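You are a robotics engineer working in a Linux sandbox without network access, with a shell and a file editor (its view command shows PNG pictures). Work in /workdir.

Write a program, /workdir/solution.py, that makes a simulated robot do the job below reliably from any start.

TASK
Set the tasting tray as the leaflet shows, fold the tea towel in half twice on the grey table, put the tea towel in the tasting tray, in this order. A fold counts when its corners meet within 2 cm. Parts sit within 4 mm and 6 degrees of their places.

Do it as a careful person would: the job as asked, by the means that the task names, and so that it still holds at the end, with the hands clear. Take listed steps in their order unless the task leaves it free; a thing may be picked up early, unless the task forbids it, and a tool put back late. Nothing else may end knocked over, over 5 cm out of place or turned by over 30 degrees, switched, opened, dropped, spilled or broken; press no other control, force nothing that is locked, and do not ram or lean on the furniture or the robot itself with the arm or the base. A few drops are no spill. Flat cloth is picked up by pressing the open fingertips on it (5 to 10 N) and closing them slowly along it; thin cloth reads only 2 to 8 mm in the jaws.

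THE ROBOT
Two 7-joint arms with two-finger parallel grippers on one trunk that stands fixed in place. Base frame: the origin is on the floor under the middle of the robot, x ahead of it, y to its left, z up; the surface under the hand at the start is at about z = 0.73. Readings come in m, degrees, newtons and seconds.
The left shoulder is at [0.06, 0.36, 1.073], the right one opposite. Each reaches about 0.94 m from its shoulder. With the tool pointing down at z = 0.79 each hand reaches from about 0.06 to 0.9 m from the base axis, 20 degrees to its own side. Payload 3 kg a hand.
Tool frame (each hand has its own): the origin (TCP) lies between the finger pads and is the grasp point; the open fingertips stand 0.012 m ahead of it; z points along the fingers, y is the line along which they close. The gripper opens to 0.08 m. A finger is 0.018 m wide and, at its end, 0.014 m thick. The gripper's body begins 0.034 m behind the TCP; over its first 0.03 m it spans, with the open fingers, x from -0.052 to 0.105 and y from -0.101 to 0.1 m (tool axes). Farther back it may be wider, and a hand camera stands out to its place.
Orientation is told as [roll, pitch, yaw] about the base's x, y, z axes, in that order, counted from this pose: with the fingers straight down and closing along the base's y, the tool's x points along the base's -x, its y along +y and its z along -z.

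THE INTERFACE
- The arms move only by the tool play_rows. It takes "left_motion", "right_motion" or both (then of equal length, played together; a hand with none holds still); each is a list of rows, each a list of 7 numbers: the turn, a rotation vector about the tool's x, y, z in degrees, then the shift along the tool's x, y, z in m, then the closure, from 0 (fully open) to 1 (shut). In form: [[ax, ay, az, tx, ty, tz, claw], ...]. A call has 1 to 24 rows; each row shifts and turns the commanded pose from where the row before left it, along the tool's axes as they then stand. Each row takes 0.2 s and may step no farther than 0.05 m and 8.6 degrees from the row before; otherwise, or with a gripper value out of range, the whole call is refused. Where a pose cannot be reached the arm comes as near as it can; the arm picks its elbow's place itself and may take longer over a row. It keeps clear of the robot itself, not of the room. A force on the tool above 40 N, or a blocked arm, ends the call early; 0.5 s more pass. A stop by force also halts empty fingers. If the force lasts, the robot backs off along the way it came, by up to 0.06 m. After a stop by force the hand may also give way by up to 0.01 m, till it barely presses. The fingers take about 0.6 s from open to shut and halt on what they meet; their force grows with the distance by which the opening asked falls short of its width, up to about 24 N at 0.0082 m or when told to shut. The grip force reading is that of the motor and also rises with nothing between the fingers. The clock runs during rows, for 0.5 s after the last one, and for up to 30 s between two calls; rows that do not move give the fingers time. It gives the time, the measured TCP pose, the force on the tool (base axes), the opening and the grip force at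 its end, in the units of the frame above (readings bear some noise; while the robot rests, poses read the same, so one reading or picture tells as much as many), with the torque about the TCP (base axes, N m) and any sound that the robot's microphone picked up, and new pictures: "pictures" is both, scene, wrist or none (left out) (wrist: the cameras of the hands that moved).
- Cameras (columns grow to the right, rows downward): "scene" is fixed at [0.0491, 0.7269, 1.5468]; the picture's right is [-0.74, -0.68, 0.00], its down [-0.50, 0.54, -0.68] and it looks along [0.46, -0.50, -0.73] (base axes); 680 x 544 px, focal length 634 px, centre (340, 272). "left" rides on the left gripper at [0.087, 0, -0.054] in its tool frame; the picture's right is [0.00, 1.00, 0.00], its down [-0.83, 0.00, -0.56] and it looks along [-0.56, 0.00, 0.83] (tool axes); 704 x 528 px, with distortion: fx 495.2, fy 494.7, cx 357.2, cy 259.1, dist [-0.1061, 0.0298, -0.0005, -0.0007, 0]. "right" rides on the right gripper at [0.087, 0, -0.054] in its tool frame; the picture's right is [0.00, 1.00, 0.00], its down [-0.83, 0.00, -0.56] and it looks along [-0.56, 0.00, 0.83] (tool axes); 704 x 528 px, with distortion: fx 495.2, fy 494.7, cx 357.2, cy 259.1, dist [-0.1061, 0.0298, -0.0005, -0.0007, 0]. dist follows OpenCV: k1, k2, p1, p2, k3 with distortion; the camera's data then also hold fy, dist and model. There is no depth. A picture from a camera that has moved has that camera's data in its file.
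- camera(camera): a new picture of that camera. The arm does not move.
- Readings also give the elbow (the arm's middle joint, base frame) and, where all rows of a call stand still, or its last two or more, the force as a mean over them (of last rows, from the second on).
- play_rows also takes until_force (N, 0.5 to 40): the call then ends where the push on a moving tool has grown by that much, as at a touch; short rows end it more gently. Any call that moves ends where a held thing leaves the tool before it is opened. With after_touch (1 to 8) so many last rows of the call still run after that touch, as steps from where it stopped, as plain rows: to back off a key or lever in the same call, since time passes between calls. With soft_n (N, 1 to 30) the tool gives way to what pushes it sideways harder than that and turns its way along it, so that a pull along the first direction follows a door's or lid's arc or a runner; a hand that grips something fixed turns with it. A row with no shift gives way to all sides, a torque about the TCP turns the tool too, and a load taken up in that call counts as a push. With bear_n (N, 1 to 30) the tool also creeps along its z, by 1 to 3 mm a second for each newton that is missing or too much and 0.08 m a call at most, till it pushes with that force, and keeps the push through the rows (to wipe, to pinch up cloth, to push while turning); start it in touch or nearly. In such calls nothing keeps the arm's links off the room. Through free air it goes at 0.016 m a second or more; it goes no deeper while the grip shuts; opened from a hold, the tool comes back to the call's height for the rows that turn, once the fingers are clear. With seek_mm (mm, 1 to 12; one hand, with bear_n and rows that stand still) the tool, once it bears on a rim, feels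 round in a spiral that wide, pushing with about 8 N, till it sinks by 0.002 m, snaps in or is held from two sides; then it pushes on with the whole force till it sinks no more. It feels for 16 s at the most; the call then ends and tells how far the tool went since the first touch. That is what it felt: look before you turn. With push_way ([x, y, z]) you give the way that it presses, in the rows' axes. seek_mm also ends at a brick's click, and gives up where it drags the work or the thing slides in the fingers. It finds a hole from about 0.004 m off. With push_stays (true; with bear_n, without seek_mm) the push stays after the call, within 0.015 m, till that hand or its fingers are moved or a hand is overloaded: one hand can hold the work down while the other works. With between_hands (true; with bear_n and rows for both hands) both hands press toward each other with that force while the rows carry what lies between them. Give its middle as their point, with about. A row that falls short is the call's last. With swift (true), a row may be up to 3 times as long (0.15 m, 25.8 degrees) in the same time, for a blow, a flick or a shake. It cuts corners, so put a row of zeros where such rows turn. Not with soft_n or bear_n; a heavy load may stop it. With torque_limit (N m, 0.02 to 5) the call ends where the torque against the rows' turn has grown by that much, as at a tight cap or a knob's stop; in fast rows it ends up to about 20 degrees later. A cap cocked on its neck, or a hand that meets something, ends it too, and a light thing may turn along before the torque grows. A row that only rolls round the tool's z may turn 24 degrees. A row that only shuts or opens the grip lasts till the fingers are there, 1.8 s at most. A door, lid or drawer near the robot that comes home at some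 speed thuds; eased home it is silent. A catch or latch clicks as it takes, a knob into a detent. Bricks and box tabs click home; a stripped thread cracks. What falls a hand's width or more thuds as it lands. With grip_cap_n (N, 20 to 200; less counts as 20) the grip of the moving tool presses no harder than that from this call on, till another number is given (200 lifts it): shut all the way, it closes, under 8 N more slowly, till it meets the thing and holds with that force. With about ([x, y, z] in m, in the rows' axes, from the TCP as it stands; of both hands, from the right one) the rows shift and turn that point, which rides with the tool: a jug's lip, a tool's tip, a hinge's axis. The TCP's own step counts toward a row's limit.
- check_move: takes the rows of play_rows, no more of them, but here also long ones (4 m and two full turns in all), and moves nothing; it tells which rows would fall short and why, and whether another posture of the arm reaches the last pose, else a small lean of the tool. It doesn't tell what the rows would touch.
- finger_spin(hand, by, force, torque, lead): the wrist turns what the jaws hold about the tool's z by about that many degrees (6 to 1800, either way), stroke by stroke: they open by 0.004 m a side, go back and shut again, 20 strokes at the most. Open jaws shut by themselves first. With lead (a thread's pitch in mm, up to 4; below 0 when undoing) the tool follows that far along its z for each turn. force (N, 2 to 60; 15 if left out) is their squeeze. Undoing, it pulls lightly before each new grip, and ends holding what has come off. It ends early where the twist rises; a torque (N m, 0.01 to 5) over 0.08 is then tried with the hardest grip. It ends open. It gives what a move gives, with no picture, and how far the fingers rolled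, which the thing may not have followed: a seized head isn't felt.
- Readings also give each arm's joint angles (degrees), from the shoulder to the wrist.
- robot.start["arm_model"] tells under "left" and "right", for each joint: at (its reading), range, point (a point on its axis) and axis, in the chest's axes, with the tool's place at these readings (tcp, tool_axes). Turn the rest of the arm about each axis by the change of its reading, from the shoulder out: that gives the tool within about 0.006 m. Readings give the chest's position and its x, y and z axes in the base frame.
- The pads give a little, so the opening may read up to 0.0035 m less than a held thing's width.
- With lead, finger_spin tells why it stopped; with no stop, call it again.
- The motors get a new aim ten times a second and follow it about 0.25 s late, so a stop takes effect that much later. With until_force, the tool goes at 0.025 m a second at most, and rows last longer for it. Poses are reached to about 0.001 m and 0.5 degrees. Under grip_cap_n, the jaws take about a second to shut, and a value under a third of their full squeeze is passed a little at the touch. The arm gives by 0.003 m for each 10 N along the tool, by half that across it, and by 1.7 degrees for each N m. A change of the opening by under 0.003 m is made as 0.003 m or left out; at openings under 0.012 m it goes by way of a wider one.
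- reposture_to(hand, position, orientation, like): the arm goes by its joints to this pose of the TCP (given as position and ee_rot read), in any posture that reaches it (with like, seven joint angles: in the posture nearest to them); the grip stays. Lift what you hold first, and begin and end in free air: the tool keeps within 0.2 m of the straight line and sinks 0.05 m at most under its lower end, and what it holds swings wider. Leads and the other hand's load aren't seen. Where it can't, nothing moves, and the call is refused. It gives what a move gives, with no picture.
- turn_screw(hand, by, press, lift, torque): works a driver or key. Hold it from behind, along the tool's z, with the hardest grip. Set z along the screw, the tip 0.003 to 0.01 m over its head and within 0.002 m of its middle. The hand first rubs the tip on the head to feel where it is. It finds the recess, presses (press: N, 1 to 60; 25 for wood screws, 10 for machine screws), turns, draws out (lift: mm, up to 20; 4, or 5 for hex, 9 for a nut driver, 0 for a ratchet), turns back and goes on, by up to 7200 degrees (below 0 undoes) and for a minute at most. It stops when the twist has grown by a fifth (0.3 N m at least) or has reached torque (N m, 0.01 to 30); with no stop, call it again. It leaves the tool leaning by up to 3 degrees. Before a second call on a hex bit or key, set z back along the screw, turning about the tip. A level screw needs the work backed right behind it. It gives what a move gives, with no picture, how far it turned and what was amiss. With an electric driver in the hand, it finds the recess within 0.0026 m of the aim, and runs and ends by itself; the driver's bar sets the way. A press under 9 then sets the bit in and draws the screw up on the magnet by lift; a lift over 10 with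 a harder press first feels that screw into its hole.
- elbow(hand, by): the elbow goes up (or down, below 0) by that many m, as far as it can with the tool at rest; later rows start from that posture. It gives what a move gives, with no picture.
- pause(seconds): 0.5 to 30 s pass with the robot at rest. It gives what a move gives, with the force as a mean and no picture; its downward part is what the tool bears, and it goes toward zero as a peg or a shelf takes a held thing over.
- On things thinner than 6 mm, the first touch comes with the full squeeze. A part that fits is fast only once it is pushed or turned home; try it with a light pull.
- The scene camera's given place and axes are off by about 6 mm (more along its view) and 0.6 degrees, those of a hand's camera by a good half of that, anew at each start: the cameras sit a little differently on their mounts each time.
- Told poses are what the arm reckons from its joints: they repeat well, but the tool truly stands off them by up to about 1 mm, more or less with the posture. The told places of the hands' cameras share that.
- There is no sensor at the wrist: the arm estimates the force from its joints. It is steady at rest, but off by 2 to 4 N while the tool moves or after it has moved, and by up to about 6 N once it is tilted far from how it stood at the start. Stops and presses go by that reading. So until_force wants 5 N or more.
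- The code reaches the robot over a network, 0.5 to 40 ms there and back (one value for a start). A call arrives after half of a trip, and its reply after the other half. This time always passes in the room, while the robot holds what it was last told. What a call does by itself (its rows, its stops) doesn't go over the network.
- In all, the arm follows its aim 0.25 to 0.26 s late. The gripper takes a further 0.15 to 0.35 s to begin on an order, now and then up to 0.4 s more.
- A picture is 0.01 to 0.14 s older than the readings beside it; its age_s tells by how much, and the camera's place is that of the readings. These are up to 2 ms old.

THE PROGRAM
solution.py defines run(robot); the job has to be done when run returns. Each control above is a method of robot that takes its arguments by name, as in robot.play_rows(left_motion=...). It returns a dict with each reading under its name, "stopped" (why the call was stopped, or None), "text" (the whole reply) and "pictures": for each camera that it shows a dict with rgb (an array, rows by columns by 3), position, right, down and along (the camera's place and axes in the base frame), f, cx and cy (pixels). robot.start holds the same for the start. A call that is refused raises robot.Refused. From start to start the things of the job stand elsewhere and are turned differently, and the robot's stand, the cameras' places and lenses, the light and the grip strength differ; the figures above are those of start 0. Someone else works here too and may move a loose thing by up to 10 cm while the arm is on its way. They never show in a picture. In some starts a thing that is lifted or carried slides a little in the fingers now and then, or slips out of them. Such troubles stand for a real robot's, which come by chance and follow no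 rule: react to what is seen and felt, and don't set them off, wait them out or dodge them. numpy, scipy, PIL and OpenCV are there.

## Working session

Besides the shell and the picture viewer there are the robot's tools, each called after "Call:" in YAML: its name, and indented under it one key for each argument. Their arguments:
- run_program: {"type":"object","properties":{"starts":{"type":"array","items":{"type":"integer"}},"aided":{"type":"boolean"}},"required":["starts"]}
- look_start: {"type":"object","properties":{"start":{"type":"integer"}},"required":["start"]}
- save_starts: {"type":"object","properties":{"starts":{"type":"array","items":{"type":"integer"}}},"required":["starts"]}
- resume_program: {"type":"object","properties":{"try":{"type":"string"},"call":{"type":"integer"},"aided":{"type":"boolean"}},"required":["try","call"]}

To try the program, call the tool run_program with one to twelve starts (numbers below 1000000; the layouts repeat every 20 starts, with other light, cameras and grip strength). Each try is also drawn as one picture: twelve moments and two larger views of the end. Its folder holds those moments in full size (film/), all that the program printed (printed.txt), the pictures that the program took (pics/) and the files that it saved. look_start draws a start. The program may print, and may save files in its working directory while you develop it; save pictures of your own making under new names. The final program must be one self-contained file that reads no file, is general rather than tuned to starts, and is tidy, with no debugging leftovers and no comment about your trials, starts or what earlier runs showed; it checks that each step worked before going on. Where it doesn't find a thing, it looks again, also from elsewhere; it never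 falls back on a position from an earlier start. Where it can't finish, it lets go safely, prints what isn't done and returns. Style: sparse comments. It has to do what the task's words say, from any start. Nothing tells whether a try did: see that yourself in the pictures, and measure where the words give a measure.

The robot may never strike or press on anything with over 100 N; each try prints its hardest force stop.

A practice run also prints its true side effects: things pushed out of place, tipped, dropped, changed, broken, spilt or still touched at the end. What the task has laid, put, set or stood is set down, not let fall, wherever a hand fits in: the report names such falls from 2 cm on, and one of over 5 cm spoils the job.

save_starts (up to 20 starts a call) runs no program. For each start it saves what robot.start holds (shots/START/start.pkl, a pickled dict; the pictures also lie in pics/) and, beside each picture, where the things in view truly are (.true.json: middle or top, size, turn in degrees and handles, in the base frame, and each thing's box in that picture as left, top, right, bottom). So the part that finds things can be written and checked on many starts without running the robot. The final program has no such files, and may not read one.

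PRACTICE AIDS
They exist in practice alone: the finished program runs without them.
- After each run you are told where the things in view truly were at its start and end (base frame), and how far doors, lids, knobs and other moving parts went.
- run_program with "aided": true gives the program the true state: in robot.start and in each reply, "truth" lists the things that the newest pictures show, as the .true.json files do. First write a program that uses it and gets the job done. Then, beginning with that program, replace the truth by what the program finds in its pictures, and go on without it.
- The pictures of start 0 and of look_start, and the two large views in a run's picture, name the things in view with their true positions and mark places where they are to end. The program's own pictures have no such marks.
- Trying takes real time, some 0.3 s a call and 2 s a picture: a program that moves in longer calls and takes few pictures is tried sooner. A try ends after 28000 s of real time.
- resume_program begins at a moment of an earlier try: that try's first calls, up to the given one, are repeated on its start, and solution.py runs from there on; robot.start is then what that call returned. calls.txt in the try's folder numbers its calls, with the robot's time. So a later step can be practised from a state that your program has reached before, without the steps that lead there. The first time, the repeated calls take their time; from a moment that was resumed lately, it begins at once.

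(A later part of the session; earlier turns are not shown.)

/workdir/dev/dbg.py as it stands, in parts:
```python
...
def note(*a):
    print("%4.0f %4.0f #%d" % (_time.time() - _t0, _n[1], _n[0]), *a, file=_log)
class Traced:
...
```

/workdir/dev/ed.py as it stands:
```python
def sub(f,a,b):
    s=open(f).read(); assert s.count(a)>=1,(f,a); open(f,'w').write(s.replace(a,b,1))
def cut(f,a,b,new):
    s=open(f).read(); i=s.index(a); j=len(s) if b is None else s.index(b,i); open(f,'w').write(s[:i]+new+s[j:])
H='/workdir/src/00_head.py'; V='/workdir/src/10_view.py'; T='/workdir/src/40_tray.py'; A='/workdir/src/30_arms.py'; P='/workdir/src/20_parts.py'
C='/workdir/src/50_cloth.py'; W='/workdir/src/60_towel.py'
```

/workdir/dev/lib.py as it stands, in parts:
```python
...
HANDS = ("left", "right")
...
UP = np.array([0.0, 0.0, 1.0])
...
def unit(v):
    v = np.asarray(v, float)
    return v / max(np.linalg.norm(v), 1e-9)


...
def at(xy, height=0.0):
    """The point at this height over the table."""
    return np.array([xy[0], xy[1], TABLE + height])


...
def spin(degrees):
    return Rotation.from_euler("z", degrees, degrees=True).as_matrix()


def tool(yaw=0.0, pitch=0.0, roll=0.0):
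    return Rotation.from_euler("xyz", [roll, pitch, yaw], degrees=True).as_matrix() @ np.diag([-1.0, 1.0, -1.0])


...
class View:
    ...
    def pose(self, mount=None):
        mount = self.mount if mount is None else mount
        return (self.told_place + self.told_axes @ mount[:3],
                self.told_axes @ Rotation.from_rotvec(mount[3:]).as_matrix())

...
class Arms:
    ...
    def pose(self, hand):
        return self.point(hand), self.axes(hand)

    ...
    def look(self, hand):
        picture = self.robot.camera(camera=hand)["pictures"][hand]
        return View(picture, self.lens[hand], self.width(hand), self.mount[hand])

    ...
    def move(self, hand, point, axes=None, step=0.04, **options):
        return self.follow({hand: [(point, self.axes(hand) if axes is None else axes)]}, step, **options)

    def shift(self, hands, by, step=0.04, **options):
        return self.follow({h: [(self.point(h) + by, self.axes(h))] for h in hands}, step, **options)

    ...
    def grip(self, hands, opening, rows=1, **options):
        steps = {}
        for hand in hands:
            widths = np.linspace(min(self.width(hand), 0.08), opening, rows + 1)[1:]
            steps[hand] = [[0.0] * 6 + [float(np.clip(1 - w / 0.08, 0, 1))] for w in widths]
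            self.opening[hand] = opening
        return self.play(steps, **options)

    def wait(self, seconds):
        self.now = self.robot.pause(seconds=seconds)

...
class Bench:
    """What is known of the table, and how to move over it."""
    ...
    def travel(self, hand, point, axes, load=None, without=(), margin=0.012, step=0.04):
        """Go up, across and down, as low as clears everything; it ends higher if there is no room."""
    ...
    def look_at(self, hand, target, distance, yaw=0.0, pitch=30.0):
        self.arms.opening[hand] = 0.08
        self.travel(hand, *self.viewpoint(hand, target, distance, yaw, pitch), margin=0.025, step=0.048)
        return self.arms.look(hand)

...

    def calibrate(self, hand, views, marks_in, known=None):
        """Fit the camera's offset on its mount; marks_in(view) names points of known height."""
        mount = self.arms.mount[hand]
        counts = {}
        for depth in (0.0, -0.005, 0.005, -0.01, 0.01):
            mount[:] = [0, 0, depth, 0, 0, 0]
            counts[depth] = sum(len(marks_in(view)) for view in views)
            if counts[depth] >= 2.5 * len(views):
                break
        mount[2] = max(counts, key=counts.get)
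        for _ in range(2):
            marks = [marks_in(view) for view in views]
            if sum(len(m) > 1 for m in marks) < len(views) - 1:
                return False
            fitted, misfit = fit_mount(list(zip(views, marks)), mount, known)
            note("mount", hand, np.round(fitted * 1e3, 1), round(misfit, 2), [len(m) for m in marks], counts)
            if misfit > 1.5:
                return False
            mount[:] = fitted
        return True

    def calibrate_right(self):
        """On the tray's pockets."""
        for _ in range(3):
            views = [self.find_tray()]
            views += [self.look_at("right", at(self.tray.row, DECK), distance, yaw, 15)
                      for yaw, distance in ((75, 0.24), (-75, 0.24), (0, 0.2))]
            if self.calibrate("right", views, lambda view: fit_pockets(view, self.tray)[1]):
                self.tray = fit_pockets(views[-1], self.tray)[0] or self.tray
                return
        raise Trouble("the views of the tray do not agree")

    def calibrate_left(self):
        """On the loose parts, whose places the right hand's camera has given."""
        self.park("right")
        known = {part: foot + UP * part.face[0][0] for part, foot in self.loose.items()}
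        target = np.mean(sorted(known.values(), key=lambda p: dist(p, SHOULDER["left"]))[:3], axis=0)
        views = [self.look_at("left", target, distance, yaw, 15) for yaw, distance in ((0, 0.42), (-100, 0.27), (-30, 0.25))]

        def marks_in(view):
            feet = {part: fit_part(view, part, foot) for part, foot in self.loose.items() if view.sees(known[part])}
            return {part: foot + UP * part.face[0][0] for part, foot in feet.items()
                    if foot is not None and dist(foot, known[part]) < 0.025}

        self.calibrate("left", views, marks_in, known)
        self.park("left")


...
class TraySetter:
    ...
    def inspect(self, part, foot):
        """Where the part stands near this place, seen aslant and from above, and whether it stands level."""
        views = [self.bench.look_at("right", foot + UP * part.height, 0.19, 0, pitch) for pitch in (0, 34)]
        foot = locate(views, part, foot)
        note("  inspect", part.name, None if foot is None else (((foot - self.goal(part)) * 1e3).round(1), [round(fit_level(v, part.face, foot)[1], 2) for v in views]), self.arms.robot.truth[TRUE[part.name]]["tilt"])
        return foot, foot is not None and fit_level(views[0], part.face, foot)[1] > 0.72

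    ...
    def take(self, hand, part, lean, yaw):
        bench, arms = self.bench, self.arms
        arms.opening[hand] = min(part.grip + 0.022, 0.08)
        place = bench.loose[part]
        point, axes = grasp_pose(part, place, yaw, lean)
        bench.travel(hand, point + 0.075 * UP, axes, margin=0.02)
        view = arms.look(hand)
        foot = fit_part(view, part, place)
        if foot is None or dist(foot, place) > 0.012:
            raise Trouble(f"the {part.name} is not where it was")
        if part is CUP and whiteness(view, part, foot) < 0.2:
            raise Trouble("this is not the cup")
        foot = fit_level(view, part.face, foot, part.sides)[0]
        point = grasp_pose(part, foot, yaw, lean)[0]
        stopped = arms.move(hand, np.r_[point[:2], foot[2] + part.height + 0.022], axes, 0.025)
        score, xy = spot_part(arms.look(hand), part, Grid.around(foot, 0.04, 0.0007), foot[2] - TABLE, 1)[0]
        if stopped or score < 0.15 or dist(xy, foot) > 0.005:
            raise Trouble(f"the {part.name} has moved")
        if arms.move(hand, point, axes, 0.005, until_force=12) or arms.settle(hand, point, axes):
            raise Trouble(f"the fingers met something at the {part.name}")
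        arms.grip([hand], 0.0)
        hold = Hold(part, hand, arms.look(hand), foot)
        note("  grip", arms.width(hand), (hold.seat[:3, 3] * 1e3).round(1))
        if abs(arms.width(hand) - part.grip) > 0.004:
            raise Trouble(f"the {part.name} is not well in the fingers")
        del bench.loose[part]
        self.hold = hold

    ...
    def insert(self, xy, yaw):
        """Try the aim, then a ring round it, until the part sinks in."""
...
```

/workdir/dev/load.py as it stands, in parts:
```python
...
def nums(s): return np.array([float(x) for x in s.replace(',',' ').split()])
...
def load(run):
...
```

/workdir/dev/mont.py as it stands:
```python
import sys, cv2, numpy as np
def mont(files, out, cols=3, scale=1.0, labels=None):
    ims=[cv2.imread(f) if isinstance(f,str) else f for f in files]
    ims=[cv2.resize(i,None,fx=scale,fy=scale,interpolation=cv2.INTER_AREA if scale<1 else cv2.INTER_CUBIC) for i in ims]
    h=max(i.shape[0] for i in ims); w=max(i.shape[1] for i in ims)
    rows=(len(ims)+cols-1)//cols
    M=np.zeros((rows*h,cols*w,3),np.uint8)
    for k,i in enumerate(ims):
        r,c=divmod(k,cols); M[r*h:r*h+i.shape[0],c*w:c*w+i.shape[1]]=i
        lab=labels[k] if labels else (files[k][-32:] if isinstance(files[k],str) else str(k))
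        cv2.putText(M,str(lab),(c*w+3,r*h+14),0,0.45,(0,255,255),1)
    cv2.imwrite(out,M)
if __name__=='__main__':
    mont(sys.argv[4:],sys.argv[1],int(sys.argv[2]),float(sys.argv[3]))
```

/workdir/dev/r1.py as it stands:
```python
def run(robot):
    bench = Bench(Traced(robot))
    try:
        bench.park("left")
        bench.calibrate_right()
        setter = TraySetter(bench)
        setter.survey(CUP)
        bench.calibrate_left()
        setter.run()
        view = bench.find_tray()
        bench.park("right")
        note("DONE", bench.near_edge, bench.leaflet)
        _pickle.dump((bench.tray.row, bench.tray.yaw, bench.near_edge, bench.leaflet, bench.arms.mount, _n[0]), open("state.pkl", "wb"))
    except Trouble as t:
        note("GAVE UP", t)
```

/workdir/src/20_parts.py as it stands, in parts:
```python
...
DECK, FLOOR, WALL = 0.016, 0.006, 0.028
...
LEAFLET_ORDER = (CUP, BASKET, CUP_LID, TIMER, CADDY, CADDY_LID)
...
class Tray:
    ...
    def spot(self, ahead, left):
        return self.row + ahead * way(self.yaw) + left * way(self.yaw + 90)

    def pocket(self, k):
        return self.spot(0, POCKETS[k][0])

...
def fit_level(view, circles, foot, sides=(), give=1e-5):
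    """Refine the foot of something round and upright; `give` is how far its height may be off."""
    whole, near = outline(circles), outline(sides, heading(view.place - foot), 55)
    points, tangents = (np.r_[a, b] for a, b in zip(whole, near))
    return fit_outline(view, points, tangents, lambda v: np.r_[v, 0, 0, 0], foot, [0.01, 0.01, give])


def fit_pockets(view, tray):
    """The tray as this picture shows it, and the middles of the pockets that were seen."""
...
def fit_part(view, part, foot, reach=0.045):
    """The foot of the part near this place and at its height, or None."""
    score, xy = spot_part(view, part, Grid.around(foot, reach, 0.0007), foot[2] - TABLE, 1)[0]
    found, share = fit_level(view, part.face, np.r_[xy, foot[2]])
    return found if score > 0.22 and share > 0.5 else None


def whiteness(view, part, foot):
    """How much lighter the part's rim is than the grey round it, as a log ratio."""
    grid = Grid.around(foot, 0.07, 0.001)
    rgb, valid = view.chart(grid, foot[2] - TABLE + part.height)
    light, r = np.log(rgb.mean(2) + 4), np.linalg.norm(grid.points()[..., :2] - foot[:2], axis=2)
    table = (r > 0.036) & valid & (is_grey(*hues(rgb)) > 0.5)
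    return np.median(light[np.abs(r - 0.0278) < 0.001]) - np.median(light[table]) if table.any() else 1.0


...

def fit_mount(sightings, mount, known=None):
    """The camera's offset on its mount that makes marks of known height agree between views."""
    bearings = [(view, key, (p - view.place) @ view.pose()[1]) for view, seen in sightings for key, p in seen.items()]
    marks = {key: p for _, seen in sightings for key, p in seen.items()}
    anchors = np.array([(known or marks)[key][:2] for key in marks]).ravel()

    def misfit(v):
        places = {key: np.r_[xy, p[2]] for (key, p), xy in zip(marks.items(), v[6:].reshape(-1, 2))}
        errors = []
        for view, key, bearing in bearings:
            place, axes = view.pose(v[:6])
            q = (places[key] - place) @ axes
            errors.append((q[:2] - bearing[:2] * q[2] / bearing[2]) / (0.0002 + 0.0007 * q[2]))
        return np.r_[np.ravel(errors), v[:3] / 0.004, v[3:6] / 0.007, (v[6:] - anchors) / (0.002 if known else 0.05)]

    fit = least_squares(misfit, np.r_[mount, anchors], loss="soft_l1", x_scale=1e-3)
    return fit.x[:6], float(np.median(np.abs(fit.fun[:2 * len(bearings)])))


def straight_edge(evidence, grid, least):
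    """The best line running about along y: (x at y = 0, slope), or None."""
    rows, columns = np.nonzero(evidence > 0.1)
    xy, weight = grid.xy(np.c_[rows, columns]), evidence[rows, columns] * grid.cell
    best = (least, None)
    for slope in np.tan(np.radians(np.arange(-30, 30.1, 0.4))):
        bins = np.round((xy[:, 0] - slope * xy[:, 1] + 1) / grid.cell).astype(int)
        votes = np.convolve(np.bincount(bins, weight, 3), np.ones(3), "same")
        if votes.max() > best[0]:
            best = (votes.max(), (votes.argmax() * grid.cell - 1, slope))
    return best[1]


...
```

View /workdir/view/a.png

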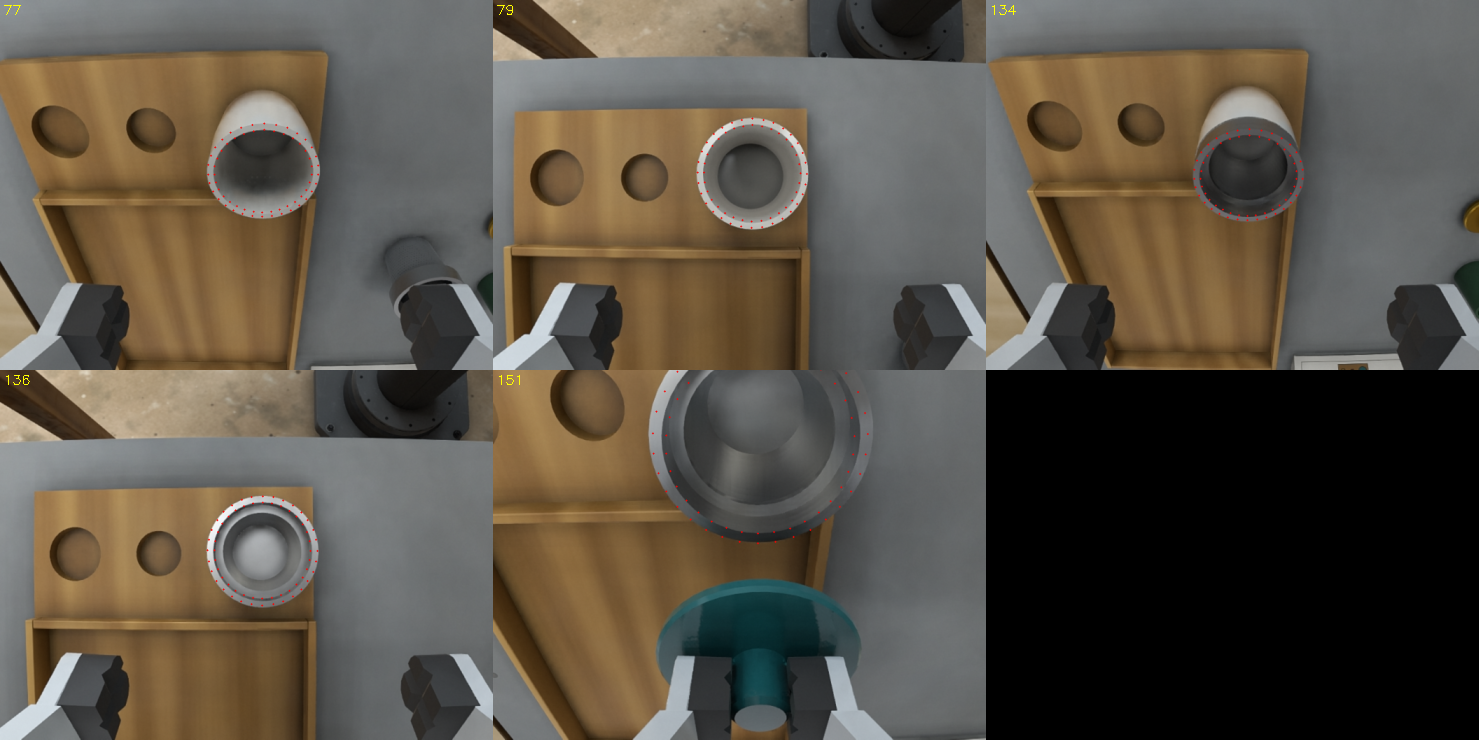

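```bash
cd /workdir; cat > /tmp/a.py <<'E'
import sys; sys.path.insert(0,'/workdir/dev')
from load import *
import glob,pickle
np.set_printoptions(precision=1)
def truth(s):
    t=json.load(open(glob.glob(f'/workdir/shots/{s}/pics/*scene*.true.json')[0]))
    t=t if isinstance(t,list) else t.get('things',t)
    return {x['name']:x for x in t}
data=[]
for d in sorted(glob.glob('runs/01[01]_start*')+glob.glob('runs/009_start*')):
    run=d.split('/')[1]
    S,log=load(run)
    m=re.search(r'row=array\(\[([^]]*)\]',log[0]); tray=Tray(nums(m[1]),0.0)
    views=[S[k].view() for k in sorted(S)[:4]]
    marks=[fit_pockets(v,tray)[1] for v in views]
    if sum(len(m) for m in marks)<10: continue
    data.append((run,tray,views,[(v,k,(p-v.place)@v.pose()[1]) for v,m in zip(views,marks) for k,p in m.items()]))
pickle.dump([(r,t,[(v.told_place,v.told_axes,k,b) for v,k,b in bs]) for r,t,_,bs in data],open('/tmp/cal.pkl','wb'))
def solve(t,bs,lay):
    def mis(v):
        tr=Tray(v[6:8],np.degrees(v[8])); e=[]
        for view,k,b in bs:
            pl,ax=view.pose(v[:6]); q=(at(tr.spot(0,lay[k]),DECK)-pl)@ax
            e.append((q[:2]-b[:2]*q[2]/b[2])/(0.0002+0.0007*q[2]))
        return np.r_[np.ravel(e),v[:3]/.004,v[3:6]/.007]
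    return least_squares(mis,np.r_[np.zeros(6),t.row,0],x_scale=1e-3)
for sp in (.137,.1375,.138,.1385,.139):
    for mid in (.0735,.074,.0745):
        fs=[solve(t,bs,(.066,.066-mid,.066-sp)) for r,t,_,bs in data]
        print(sp,mid,round(sum(f.cost for f in fs),1),np.mean([f.x[:6] for f in fs],0)*1e3)
for r,t,_,bs in data: print(r,solve(t,bs,(.066,-.008,-.072)).x[:6]*1e3,_[0].mount*1e3)
E
python3 /tmp/a.py
```

```text
0.137 0.0735 78.6 [ 0.9 -0.2  2.  -1.6 -0.9  0.6]
0.137 0.074 147.3 [ 0.8 -0.2  1.9 -1.7 -0.6  1.2]
0.137 0.0745 339.4 [ 0.7 -0.2  1.9 -1.8 -0.3  1.8]
0.1375 0.0735 84.2 [ 0.9 -0.2  1.2 -1.8 -0.8  0.2]
0.1375 0.074 86.4 [ 0.8 -0.3  1.1 -1.9 -0.6  0.9]
0.1375 0.0745 211.7 [ 0.7 -0.3  1.1 -2.  -0.3  1.5]
0.138 0.0735 132.1 [ 0.9 -0.3  0.4 -1.9 -0.8 -0.1]
0.138 0.074 68.2 [ 0.8 -0.3  0.3 -2.  -0.5  0.5]
0.138 0.0745 127.0 [ 0.7 -0.3  0.3 -2.1 -0.3  1.2]
0.1385 0.0735 221.8 [ 0.9 -0.3 -0.4 -2.1 -0.8 -0.4]
0.1385 0.074 92.2 [ 0.8 -0.3 -0.4 -2.2 -0.5  0.2]
0.1385 0.0745 85.0 [ 0.7 -0.3 -0.5 -2.2 -0.2  0.8]
0.139 0.0735 353.0 [ 0.9 -0.3 -1.2 -2.2 -0.7 -0.7]
0.139 0.074 158.1 [ 0.8 -0.4 -1.2 -2.3 -0.5 -0.1]
0.139 0.0745 85.3 [ 0.7 -0.4 -1.3 -2.4 -0.2  0.5]
009_start0 [-1.7 -2.5 -1.4 -6.6 -2.6  2.6] [-1.8 -2.5 -0.7 -6.8 -2.2  2.3]
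009_start1 [ 1.8 -4.2 -5.2 -2.9  3.1 -1.4] [ 2.  -4.  -3.8 -1.9  2.3 -1.5]
009_start11 [ -1.    0.3   4.1 -13.4  -5.8   3.7] [ -1.2   0.3   4.2 -13.5  -5.    3.5]
009_start12 [ 1.5 -1.  -2.5 -0.6  3.  -0.3] [ 1.5 -1.1 -1.6 -0.8  3.1 -0.2]
009_start13 [ 1.  -1.9  1.9 -4.   3.6 -1.5] [ 1.1 -1.8  2.3 -3.6  3.1 -1.6]
009_start16 [-0.  -1.8  1.4  2.5  2.   1.2] [-0.  -1.8  1.4  2.5  2.2  1.6]
009_start18 [-0.6  1.9 -3.7  0.2 -1.2  0.4] [-0.6  1.9 -2.5  0.8 -1.   0.2]
009_start2 [ 1.4 -1.6  1.9  0.9  3.3  3.1] [ 1.4 -1.5  1.6  1.   3.5  3. ]
009_start3 [ 0.7  0.7 -3.9  0.6 -0.7 -0.6] [ 0.7  0.7 -3.5  0.5 -0.7 -0.6]
009_start4 [ 2.6  7.4  3.6 -7.3  4.4  2.5] [ 2.6  7.4  3.7 -7.2  4.4  2.4]
009_start5 [ 3.2  2.9  4.2 -2.  -1.   0.6] [ 3.2  3.1  4.2 -1.7 -1.1  1.1]
009_start9 [ 0.7  1.8 -5.6 -7.6  2.2 -2.2] [ 1.   2.8 -3.1 -4.2  1.3 -1.4]
010_start0 [-2.1 -3.  -1.4 -8.7  0.   6.1] [-2.2 -3.1 -1.5 -9.   0.1  5.7]
010_start10 [ 2.  -2.   1.1  1.1 -3.6 -1.6] [ 2.  -2.   0.6  1.  -3.7 -1.2]
010_start14 [-3.7  1.6  6.4 -0.  -7.2  0.4] [-5.4  1.7  2.1 -0.2 -0.4  0.1]
010_start15 [ 5.1 -2.6 -4.6 -4.2 -0.1 -1.7] [ 5.3 -2.7 -3.3 -4.5 -1.  -1.6]
010_start16 [ 0.6 -2.5  1.5 -0.  -0.3  1.5] [ 0.6 -2.4  1.3  0.3 -0.2  1.7]
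010_start17 [-1.4  1.7  4.8  4.7 -0.3  1.6] [-1.8  2.2  3.3  6.8  1.4 -0.4]
010_start19 [ 1.5 -0.1 -0.7 -0.1 -2.4 -1.7] [ 1.5 -0.1 -0.7 -0.  -2.4 -1.8]
010_start2 [ 1.4 -1.7  2.   0.3  3.6  0.7] [ 1.3 -1.6  1.9  0.5  3.8  0.6]
010_start5 [ 3.3  3.2  4.  -1.  -1.6  1.8] [ 3.3  3.3  3.6 -0.8 -1.6  2. ]
010_start6 [ 0.3  1.2  4.2 -3.8 -0.2 -1.2] [ 0.2  1.3  3.4 -3.4  0.4 -1.6]
010_start8 [ 4.8 -1.4  0.2  1.3 -1.6 -0.8] [ 4.8 -1.3  0.   1.4 -1.6 -0.7]
011_start0 [-1.9 -2.2 -1.5 -5.9 -1.   6.7] [-1.9 -2.2 -1.2 -5.7 -0.7  7.7]
011_start14 [-3.7  1.6  7.1  0.3 -7.4 -0.2] [-5.   1.7  3.4  1.1 -2.1 -2.8]
011_start15 [ 5.1 -2.8 -4.7 -3.8  0.  -5.3] [ 5.2 -2.7 -4.  -3.5 -0.3 -6.3]
011_start17 [-1.2  0.7  4.8  1.2 -1.5  4.6] [-1.3  0.8  4.2  1.5 -1.1  4.7]
011_start2 [ 1.3 -1.6  1.9  1.1  3.2 -0.7] [ 1.4 -1.6  2.2  1.   3.  -0.7]
011_start7 [ 2.  -0.5 -9.9 -0.4 -5.  -2.4] [ 2.  -0.4 -9.1  0.1 -4.9 -2.1]
```

```bash
cd /workdir; python3 - <<'E'
import sys; sys.path.insert(0,'dev')
from ed import *
cut(P,'def fit_mount(','def straight_edge','''def fit_mount(sightings, mount, layout, slack):
    """The camera's offset on its mount that makes the views agree on a rigid layout of marks, placed within `slack`."""
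    bearings = [(view, key, (p - view.place) @ view.pose()[1]) for view, seen in sightings for key, p in seen.items()]
    middle = np.mean(list(layout.values()), axis=0)

    def misfit(v):
        errors = []
        for view, key, bearing in bearings:
            place, axes = view.pose(v[:6])
            q = (spin(np.degrees(v[8])) @ (layout[key] - middle) + middle + [v[6], v[7], 0] - place) @ axes
            errors.append((q[:2] - bearing[:2] * q[2] / bearing[2]) / (0.0002 + 0.0007 * q[2]))
        return np.r_[np.ravel(errors), v[:3] / 0.004, v[3:6] / 0.007, v[6:8] / slack, v[8] / (5 * slack)]

    fit = least_squares(misfit, np.r_[mount, 0, 0, 0], loss="soft_l1", x_scale=1e-3)
    return fit.x[:6], float(np.median(np.abs(fit.fun[:2 * len(bearings)])))


''')
cut(P,'    found, share = fit_level(view, part.face, np.r_[xy, foot[2]])','def whiteness','''    found, share = fit_level(view, part.face, np.r_[xy, foot[2]], give=0.003)
    ray = found + UP * part.face[0][0] - view.place
    return found + ray * (foot[2] - found[2]) / ray[2] if score > 0.22 and share > 0.5 else None


''')
sub(A,'''marks_in, known=None):
        """Fit the camera's offset on its mount; marks_in(view) names points of known height."""''','''marks_in, layout, slack):
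        """Fit the camera's offset on its mount; marks_in(view) gives the points of the layout that a view shows."""''')
sub(A,'mount, known)','mount, layout, slack)')
sub(A,'''            if self.calibrate("right", views, lambda view: fit_pockets(view, self.tray)[1]):''','''            layout = {k: at(self.tray.pocket(k), DECK) for k in range(3)}
            if self.calibrate("right", views, lambda view: fit_pockets(view, self.tray)[1], layout, 0.05):''')
sub(A,'marks_in, known)','marks_in, known, 0.002)')
sub(T,'fit_level(views[0], part.face, foot)[1] > 0.72','fit_level(views[0], part.face, foot, give=0.003)[1] > 0.72')
sub(T,'''        foot = fit_level(view, part.face, foot, part.sides)[0]
''','')
E
./mk dev/dbg.py dev/r1.py; cat dev/e6.py dev/e5.py dev/core.py | head -110
```

```text
def run(robot):
    robot = Traced(robot)
    A = Arms(robot); h = "right"
    p, R = A.pose(h)
    p = p - 0.011 * UP
    for off in ([0, 0], [0.002, 0], [0, 0.0025], [-0.003, -0.002]):
        A.settle(h, p + np.r_[off, 0], R, 0.01)
        A.now = robot.play_rows(right_motion=[[0, 0, 0, 0, 0, 0, 1]] * 3, bear_n=8, seek_mm=5, push_way=(R.T @ -UP).tolist(), pictures="wrist")
        note(off, ((A.point(h) - p) * 1e3).round(1), A.force(h), A.now["stopped"], robot.truth.get("tasting cup"), robot.truth.get("tasting tray")["centre"])
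        A.move(h, A.point(h) + UP * 0.02, R, 0.01)
import pickle
def run(robot):
    A=Arms(robot)
    th={}
    def upd(r):
        for t in r['truth']:
            if 'centre' in t: th[t['name']]=t
    upd(robot.start)
    log=open('log.txt','w')
    def fine(p,R):
        for _ in range(3):
            A.go(right=(p,R),step=0.02)
            e=A.pos('right')-p
            print('    fine',np.round(e*1e3,1),file=log)
            if np.linalg.norm(e)<0.0003: break
    A.go(left=([0.4,0.45,1.1],ori()),right=([0.45,-0.15,1.08],ori(0,20)),pictures='wrist'); upd(A.last)
    tc=np.array(th['tasting tray']['centre'])
    lean=18 if tc[0]<0.5 else 0
    for n,dz,w,py,yaw in [('leaf caddy',0.004,0.06,-0.072,-60),('sand timer',0.003,0.05,-0.008,0)]:
        c=np.array(th[n]['centre']); top=th[n]['foot_top_z'][1]; R=ori(0,lean)
        g=np.array([c[0],c[1],top-dz])
        A.go(right=([c[0],c[1],0.9],R,1-w/0.08))
        A.go(right=(g,R),step=0.025); fine(g,R)
        A.go(right=(g,R,1),pictures='wrist'); 
        A.go(right=([c[0],c[1],0.92],R),step=0.03,pictures='wrist'); upd(A.last); print(th[n],file=log)
        R=ori(yaw,lean)
        q=np.array([tc[0]-0.137,tc[1]+py,g[2]+0.016])
        A.go(right=([q[0],q[1],0.92],R))
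        A.go(right=(q+[0,0,0.015],R),step=0.03,pictures='wrist'); upd(A.last); print(th[n],A.last['right_joint angles'],file=log)
        for ax in (0,1):
            for d in (-3,-2,-1,0,1,2,3):
                o=np.zeros(3); o[ax]=d*1e-3
                fine(q+o+[0,0,0.002],R)
                f0=np.array(A.last['right_contact_force'])
                A.go(right=(q+o-[0,0,0.003],R),step=0.0025)
                print(n,'xy'[ax],d,np.round((A.pos('right')-q)*1e3,1),np.round(np.array(A.last['right_contact_force'])-f0,1),A.last['stopped'],file=log)
                A.go(right=(A.pos('right')+[0,0,0.005],R),step=0.005)
        fine(q+[0,0,0.002],R)
        A.go(right=(q-[0,0,0.016],R),step=0.001,until_force=7)
        print(n,'floor',np.round((A.pos('right')-q)*1e3,1),A.last['right_contact_force'],A.last['stopped'],file=log)
        A.go(right=(A.pos('right'),R,1-w/0.08))
        A.go(right=([q[0],q[1],0.92],R),step=0.03,pictures='wrist');upd(A.last); print(th[n],file=log)
import time
import cv2
import numpy as np
from scipy.spatial.transform import Rotation as Rot

HANDS = ("left", "right")
DOWN = np.diag([-1.0, 1.0, -1.0])


def ori(yaw=0.0, pitch=0.0, roll=0.0):
    return Rot.from_euler("xyz", [roll, pitch, yaw], degrees=True).as_matrix() @ DOWN


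class Arms:
    def __init__(self, robot):
        self.robot = robot
        self.last = robot.start
        self.claw = {h: float(np.clip(1 - self.last[h + "_gripper_width"] / 0.08, 0, 1)) for h in HANDS}

    def pos(self, h):
        return np.array(self.last[h + "_position"], float)

    def rot(self, h):
        return Rot.from_euler("xyz", self.last[h + "_ee_rot"], degrees=True).as_matrix() @ DOWN

    def rows(self, h, poses):
        p, R = self.pos(h), self.rot(h)
        out = []
        for q, S, c in poses:
            turn = Rot.from_matrix(R.T @ S).as_rotvec(degrees=True)
            out.append([float(v) for v in (*turn, *(R.T @ (q - p)), c)])
            p, R = q, S
        return out

    def go(self, step=0.045, turn=8.0, pictures="none", **kw):
        tg = {h: kw.pop(h) for h in HANDS if h in kw}
        for _ in range(4):
            n = 1
            for h, t in tg.items():
                ang = Rot.from_matrix(self.rot(h).T @ t[1]).magnitude()
                n = max(n, int(np.ceil(np.linalg.norm(np.array(t[0]) - self.pos(h)) / step)), int(np.ceil(np.degrees(ang) / turn)))
            args = {}
            for h, t in tg.items():
                p, R = self.pos(h), self.rot(h)
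                v = Rot.from_matrix(R.T @ t[1]).as_rotvec()
                c = t[2] if len(t) > 2 else self.claw[h]
                poses = [(p + (np.array(t[0]) - p) * k / n, R @ Rot.from_rotvec(v * k / n).as_matrix(), c) for k in range(1, min(n, 24) + 1)]
                args[h + "_motion"] = self.rows(h, poses)
                self.claw[h] = c
            self.last = self.robot.play_rows(pictures=pictures if n <= 24 else "none", **args, **kw)
            if n <= 24 or self.last["stopped"]:
                break
        return self.last
```

Call:
run_program:
  starts: [14,1,3,8,10,13]
  aided: true

```text
start 14: the program ran to its end; ended at 229 s after 190 calls; force stops 0; side effects: none; picture: runs/012_start14/film.png
truly, at the start (base frame, m): tasting cup middle [0.709, -0.282, 0.763], turned 54.0 degrees; infuser basket middle [0.587, -0.263, 0.757], turned -38.0 degrees; cup lid middle [0.404, -0.162, 0.743], turned 170.0 degrees; sand timer middle [0.666, -0.077, 0.772], turned 179.0 degrees; leaf caddy middle [0.633, -0.156, 0.753], turned -10.0 degrees; caddy lid middle [0.547, -0.182, 0.742], turned 72.0 degrees; tea towel middle [0.591, 0.152, 0.748], its own corners [[0.467, 0.139, 0.732], [0.549, 0.105, 0.731], [0.717, 0.232, 0.731], [0.628, 0.174, 0.763]], 20% lying open; grey table top [0.68, -0.135, 0.73], turned -90.0 degrees; tasting tray top [0.643, -0.465, 0.736], turned -90.0 degrees; tasting tray middle [0.595, -0.465, 0.744], turned -90.0 degrees; tasting tray leaflet middle [0.882, -0.124, 0.863], turned -90.0 degrees
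truly, at the end (base frame, m): tasting cup middle [0.459, -0.4, 0.769], turned 53.0 degrees; infuser basket middle [0.458, -0.4, 0.787], turned -37.0 degrees; cup lid middle [0.458, -0.401, 0.821], turned 170.0 degrees; sand timer middle [0.459, -0.474, 0.778], turned 99.0 degrees; leaf caddy middle [0.457, -0.537, 0.759], turned -60.0 degrees; caddy lid middle [0.457, -0.537, 0.787], turned 142.0 degrees; tea towel middle [0.591, 0.152, 0.748], its own corners [[0.467, 0.139, 0.732], [0.549, 0.105, 0.731], [0.717, 0.232, 0.731], [0.628, 0.174, 0.763]], 20% lying open; grey table top [0.68, -0.135, 0.73], turned -90.0 degrees; tasting tray top [0.643, -0.465, 0.736], turned -90.0 degrees; tasting tray middle [0.595, -0.465, 0.744], turned -90.0 degrees

start 1: the program ran to its end; ended at 219 s after 194 calls; force stops 0; side effects: none; picture: runs/012_start1/film.png
truly, at the start (base frame, m): tasting cup middle [0.392, -0.214, 0.763], turned -91.0 degrees; infuser basket middle [0.524, -0.198, 0.757], turned 56.0 degrees; cup lid middle [0.631, -0.24, 0.743], turned -111.0 degrees; sand timer middle [0.67, -0.133, 0.772], turned 125.0 degrees; leaf caddy middle [0.41, -0.024, 0.753], turned 70.0 degrees; caddy lid middle [0.506, -0.108, 0.742], turned -112.0 degrees; tea towel middle [0.532, 0.078, 0.75], its own corners [[0.41, 0.096, 0.734], [0.502, 0.036, 0.731], [0.659, 0.137, 0.732], [0.636, 0.188, 0.731]], 25% lying open; grey table top [0.63, -0.085, 0.73], turned -90.0 degrees; tasting tray top [0.593, -0.415, 0.736], turned -90.0 degrees; tasting tray middle [0.545, -0.415, 0.744], turned -90.0 degrees; tasting tray leaflet middle [0.824, -0.085, 0.863], turned -90.0 degrees
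truly, at the end (base frame, m): tasting cup middle [0.408, -0.35, 0.769], turned -91.0 degrees; infuser basket middle [0.408, -0.351, 0.787], turned 57.0 degrees; cup lid middle [0.408, -0.351, 0.821], turned -129.0 degrees; sand timer middle [0.407, -0.424, 0.778], turned 44.0 degrees; leaf caddy middle [0.408, -0.488, 0.759], turned 20.0 degrees; caddy lid middle [0.407, -0.488, 0.787], turned -42.0 degrees; tea towel middle [0.532, 0.078, 0.75], its own corners [[0.41, 0.096, 0.734], [0.502, 0.036, 0.731], [0.659, 0.137, 0.732], [0.636, 0.188, 0.731]], 25% lying open; grey table top [0.63, -0.085, 0.73], turned -90.0 degrees; tasting tray top [0.593, -0.415, 0.736], turned -90.0 degrees; tasting tray middle [0.545, -0.415, 0.744], turned -90.0 degrees

start 3: the program ran to its end; ended at 228 s after 194 calls; force stops 0; side effects: none; picture: runs/012_start3/film.png
truly, at the start (base frame, m): tasting cup middle [0.478, -0.13, 0.763], turned -100.0 degrees; infuser basket middle [0.587, -0.091, 0.757], turned 41.0 degrees; cup lid middle [0.709, 0.056, 0.743], turned 77.0 degrees; sand timer middle [0.71, -0.126, 0.772], turned -134.0 degrees; leaf caddy middle [0.485, -0.044, 0.753], turned -141.0 degrees; caddy lid middle [0.51, 0.06, 0.742], turned -75.0 degrees; tea towel middle [0.586, 0.281, 0.752], its own corners [[0.465, 0.27, 0.732], [0.576, 0.24, 0.731], [0.716, 0.368, 0.732], [0.685, 0.277, 0.766]], 19% lying open; grey table top [0.68, 0.015, 0.73], turned -90.0 degrees; tasting tray top [0.643, -0.315, 0.736], turned -90.0 degrees; tasting tray middle [0.595, -0.315, 0.744], turned -90.0 degrees; tasting tray leaflet middle [0.868, 0.018, 0.863], turned -90.0 degrees
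truly, at the end (base frame, m): tasting cup middle [0.458, -0.248, 0.769], turned -121.0 degrees; infuser basket middle [0.458, -0.247, 0.787], turned 41.0 degrees; cup lid middle [0.458, -0.246, 0.821], turned 96.0 degrees; sand timer middle [0.458, -0.323, 0.778], turned -55.0 degrees; leaf caddy middle [0.458, -0.388, 0.759], turned 169.0 degrees; caddy lid middle [0.458, -0.388, 0.787], turned -6.0 degrees; tea towel middle [0.586, 0.281, 0.752], its own corners [[0.465, 0.27, 0.732], [0.576, 0.24, 0.731], [0.716, 0.368, 0.732], [0.685, 0.277, 0.766]], 19% lying open; grey table top [0.68, 0.015, 0.73], turned -90.0 degrees; tasting tray top [0.643, -0.315, 0.736], turned -90.0 degrees; tasting tray middle [0.595, -0.315, 0.744], turned -90.0 degrees

start 8: the program ran to its end; ended at 247 s after 217 calls; force stops 0; side effects: none; picture: runs/012_start8/film.png
truly, at the start (base frame, m): tasting cup middle [0.475, -0.013, 0.763], turned -158.0 degrees; infuser basket middle [0.378, -0.099, 0.757], turned -120.0 degrees; cup lid middle [0.641, -0.126, 0.743], turned -157.0 degrees; sand timer middle [0.583, 0.016, 0.772], turned -177.0 degrees; leaf caddy middle [0.575, -0.042, 0.753], turned 117.0 degrees; caddy lid middle [0.665, 0.022, 0.742], turned -8.0 degrees; tea towel middle [0.55, 0.226, 0.751], its own corners [[0.424, 0.183, 0.732], [0.522, 0.165, 0.731], [0.648, 0.326, 0.731], [0.603, 0.317, 0.731]], 20% lying open; grey table top [0.68, 0.015, 0.73], turned -90.0 degrees; tasting tray top [0.643, -0.315, 0.736], turned -90.0 degrees; tasting tray middle [0.595, -0.315, 0.744], turned -90.0 degrees; tasting tray leaflet middle [0.874, 0.015, 0.863], turned -90.0 degrees
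truly, at the end (base frame, m): tasting cup middle [0.458, -0.248, 0.769], turned -157.0 degrees; infuser basket middle [0.459, -0.249, 0.787], turned -146.0 degrees; cup lid middle [0.459, -0.249, 0.821], turned -157.0 degrees; sand timer middle [0.458, -0.324, 0.778], turned -97.0 degrees; leaf caddy middle [0.459, -0.388, 0.759], turned 48.0 degrees; caddy lid middle [0.459, -0.388, 0.787], turned 60.0 degrees; tea towel middle [0.55, 0.226, 0.751], its own corners [[0.424, 0.183, 0.732], [0.522, 0.165, 0.731], [0.648, 0.326, 0.731], [0.603, 0.317, 0.731]], 20% lying open; grey table top [0.68, 0.015, 0.73], turned -90.0 degrees; tasting tray top [0.643, -0.315, 0.736], turned -90.0 degrees; tasting tray middle [0.595, -0.315, 0.744], turned -90.0 degrees

start 10: the program ran to its end; ended at 240 s after 206 calls; force stops 0; side effects: none; picture: runs/012_start10/film.png
truly, at the start (base frame, m): tasting cup middle [0.517, -0.201, 0.763], turned 97.0 degrees; infuser basket middle [0.658, -0.103, 0.757], turned 104.0 degrees; cup lid middle [0.678, -0.198, 0.743], turned -150.0 degrees; sand timer middle [0.733, -0.061, 0.772], turned 48.0 degrees; leaf caddy middle [0.437, 0.041, 0.753], turned 37.0 degrees; caddy lid middle [0.521, -0.041, 0.742], turned -85.0 degrees; tea towel middle [0.586, 0.219, 0.749], its own corners [[0.465, 0.155, 0.731], [0.557, 0.153, 0.731], [0.699, 0.324, 0.731], [0.644, 0.186, 0.731]], 20% lying open; grey table top [0.68, -0.035, 0.73], turned -90.0 degrees; tasting tray top [0.643, -0.365, 0.736], turned -90.0 degrees; tasting tray middle [0.595, -0.365, 0.744], turned -90.0 degrees; tasting tray leaflet middle [0.874, -0.035, 0.863], turned -90.0 degrees
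truly, at the end (base frame, m): tasting cup middle [0.458, -0.3, 0.769], turned 136.0 degrees; infuser basket middle [0.459, -0.299, 0.787], turned 114.0 degrees; cup lid middle [0.46, -0.299, 0.821], turned -150.0 degrees; sand timer middle [0.459, -0.373, 0.778], turned -32.0 degrees; leaf caddy middle [0.459, -0.437, 0.759], turned -14.0 degrees; caddy lid middle [0.458, -0.437, 0.787], turned -15.0 degrees; tea towel middle [0.586, 0.219, 0.749], its own corners [[0.465, 0.155, 0.731], [0.557, 0.153, 0.731], [0.699, 0.324, 0.731], [0.644, 0.186, 0.731]], 20% lying open; grey table top [0.68, -0.035, 0.73], turned -90.0 degrees; tasting tray top [0.643, -0.365, 0.736], turned -90.0 degrees; tasting tray middle [0.595, -0.365, 0.744], turned -90.0 degrees

start 13: the program ran to its end; ended at 220 s after 192 calls; force stops 0; side effects: none; picture: runs/012_start13/film.png
truly, at the start (base frame, m): tasting cup middle [0.458, -0.245, 0.763], turned -105.0 degrees; infuser basket middle [0.634, -0.314, 0.757], turned -176.0 degrees; cup lid middle [0.48, -0.127, 0.743], turned 46.0 degrees; sand timer middle [0.566, -0.193, 0.772], turned -79.0 degrees; leaf caddy middle [0.663, -0.226, 0.753], turned -167.0 degrees; caddy lid middle [0.694, -0.091, 0.742], turned 133.0 degrees; tea towel middle [0.547, 0.088, 0.75], its own corners [[0.422, 0.097, 0.731], [0.505, 0.045, 0.731], [0.7, 0.125, 0.731], [0.571, 0.022, 0.735]], 19% lying open; grey table top [0.68, -0.135, 0.73], turned -90.0 degrees; tasting tray top [0.643, -0.465, 0.736], turned -90.0 degrees; tasting tray middle [0.595, -0.465, 0.744], turned -90.0 degrees
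truly, at the end (base frame, m): tasting cup middle [0.459, -0.398, 0.769], turned -105.0 degrees; infuser basket middle [0.459, -0.398, 0.787], turned -176.0 degrees; cup lid middle [0.459, -0.398, 0.821], turned 49.0 degrees; sand timer middle [0.458, -0.474, 0.778], turned -159.0 degrees; leaf caddy middle [0.457, -0.537, 0.759], turned 143.0 degrees; caddy lid middle [0.457, -0.536, 0.787], turned -156.0 degrees; tea towel middle [0.547, 0.088, 0.75], its own corners [[0.422, 0.097, 0.731], [0.505, 0.045, 0.731], [0.7, 0.125, 0.731], [0.571, 0.022, 0.735]], 19% lying open; grey table top [0.68, -0.135, 0.73], turned -90.0 degrees; tasting tray top [0.643, -0.465, 0.736], turned -90.0 degrees; tasting tray middle [0.595, -0.465, 0.744], turned -90.0 degrees
```

```bash
cd /workdir; cp -r src bak/src_012
cat > dev/mkstates.py <<'E'
import pickle,glob,sys,re
out={}
for f in sorted(glob.glob('/workdir/runs/01[12]_start*/state.pkl')):
    row,yaw,near,leaf,mount,n=pickle.load(open(f,'rb'))
    run=f.split('/')[3]
    out[run]=(row.tolist(),float(yaw),tuple(map(float,near)),tuple(map(float,leaf)),{h:m.tolist() for h,m in mount.items()})
    print(run,n,row.round(3),round(near[0],3),round(leaf[0],3))
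open('/workdir/dev/states.py','w').write('STATES = '+repr(out)+'''
def restore(robot, run):
    robot = Traced(robot)
    if not all(h in (robot.start.get("pictures") or {}) for h in HANDS):
        robot.start = dict(robot.start, pictures={h: robot.camera(camera=h)["pictures"][h] for h in HANDS})
    bench = Bench(robot)
    _pickle.dump(bench.arms.lens, open("lens.pkl", "wb"))
    row, yaw, bench.near_edge, bench.leaflet, mount = STATES[run]
    bench.tray, bench.seated = Tray(np.array(row), yaw), list(LEAFLET_ORDER)
    for h in HANDS:
        bench.arms.mount[h][:] = mount[h]
        note("mount", h, np.round(bench.arms.mount[h] * 1e3, 1))
    return bench
def towel(bench, shot=True):
    if shot: bench.arms.robot.camera(camera="scene")
    t = bench.arms.robot.truth["tea towel"]
    c = np.array(t["own_corners"])
    note("  TOWEL", c.round(3).tolist(), t["lies_open"], {k: v for k, v in t.items() if k not in ("name", "own_corners", "lies_open", "corners", "box", "centre")})
    return c
''')
E
python3 dev/mkstates.py; cat > dev/x1.py <<'E'
def run(robot):
    b = restore(robot, "012_start10"); A = b.arms
    v = b.look_at("left", at((0.57, 0.2)), 0.45)
    c = towel(b)
    p = c[0] + 0.012 * unit(np.mean(c, 0) - c[0])
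    R = tool(-60, 0)
    A.opening["left"] = 0.04
    b.travel("left", at(p, 0.06), R); A.look("left")
    A.move("left", at(p, 0.018), R, 0.015)
    A.move("left", at(p, 0.004), R, 0.002, until_force=5)
    A.look("left")
    for w in (0.03, 0.02, 0.01, 0.0):
        A.grip(["left"], w, 3)
    A.look("left")
    A.shift(["left"], 0.04 * UP, 0.01); A.look("left"); towel(b)
    A.move("left", np.array([0.55, 0.05, 1.27]), R, 0.03); A.wait(1); A.look("left"); towel(b)
    A.move("left", np.array([0.55, 0.08, 1.15]), R, 0.02); towel(b)
    A.move("left", np.array([0.55, 0.42, 0.79]), R, 0.02); towel(b)
    v = b.look_at("right", at((0.55, 0.05)), 0.35); towel(b)
E
./mk dev/dbg.py dev/states.py dev/x1.py; tail -n 3 runs/012_start10/calls.txt | cut -c1-200
```

```text
011_start0 208 [ 0.51  -0.263] 0.416 0.822
011_start15 199 [ 0.508 -0.415] 0.414 0.817
011_start17 197 [ 0.51  -0.465] 0.416 0.806
011_start2 197 [ 0.458 -0.413] 0.365 0.769
011_start7 191 [ 0.408 -0.312] 0.316 0.73
012_start1 194 [ 0.408 -0.416] 0.312 0.726
012_start10 206 [ 0.458 -0.366] 0.364 0.778
012_start13 192 [ 0.458 -0.464] 0.365 0.779
012_start14 190 [ 0.457 -0.467] 0.365 0.787
012_start3 194 [ 0.458 -0.313] 0.366 0.776
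012_start8 217 [ 0.46  -0.314] 0.366 0.781
204 237.6 s play_rows
205 237.7 s camera
206 240.0 s play_rows
```

Call:
resume_program:
  try: "runs/012_start10"
  call: 206
  aided: true

```text
start 10: the program ran to its end; ended at 272 s after 30 calls; force stops 0; side effects: none; picture: runs/013_start10/film.png
truly, at the start (base frame, m): tasting cup middle [0.517, -0.201, 0.763], turned 97.0 degrees; infuser basket middle [0.658, -0.103, 0.757], turned 104.0 degrees; cup lid middle [0.678, -0.198, 0.743], turned -150.0 degrees; sand timer middle [0.733, -0.061, 0.772], turned 48.0 degrees; leaf caddy middle [0.437, 0.041, 0.753], turned 37.0 degrees; caddy lid middle [0.521, -0.041, 0.742], turned -85.0 degrees; tea towel middle [0.586, 0.219, 0.749], its own corners [[0.465, 0.155, 0.731], [0.557, 0.153, 0.731], [0.699, 0.324, 0.731], [0.644, 0.186, 0.731]], 20% lying open; grey table top [0.68, -0.035, 0.73], turned -90.0 degrees; tasting tray top [0.643, -0.365, 0.736], turned -90.0 degrees; tasting tray middle [0.595, -0.365, 0.744], turned -90.0 degrees; tasting tray leaflet middle [0.874, -0.035, 0.863], turned -90.0 degrees
truly, at the end (base frame, m): tasting cup middle [0.458, -0.3, 0.769], turned 136.0 degrees; infuser basket middle [0.459, -0.299, 0.787], turned 114.0 degrees; cup lid middle [0.46, -0.299, 0.821], turned -150.0 degrees; sand timer middle [0.459, -0.373, 0.778], turned -32.0 degrees; leaf caddy middle [0.459, -0.437, 0.759], turned -14.0 degrees; caddy lid middle [0.458, -0.437, 0.787], turned -15.0 degrees; tea towel middle [0.579, 0.215, 0.746], its own corners [[0.439, 0.116, 0.731], [0.542, 0.142, 0.731], [0.699, 0.324, 0.731], [0.647, 0.181, 0.731]], 22% lying open; grey table top [0.68, -0.035, 0.73], turned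 -90.0 degrees; tasting tray top [0.643, -0.365, 0.736], turned -90.0 degrees; tasting tray leaflet middle [0.874, -0.035, 0.863], turned -90.0 degrees
```

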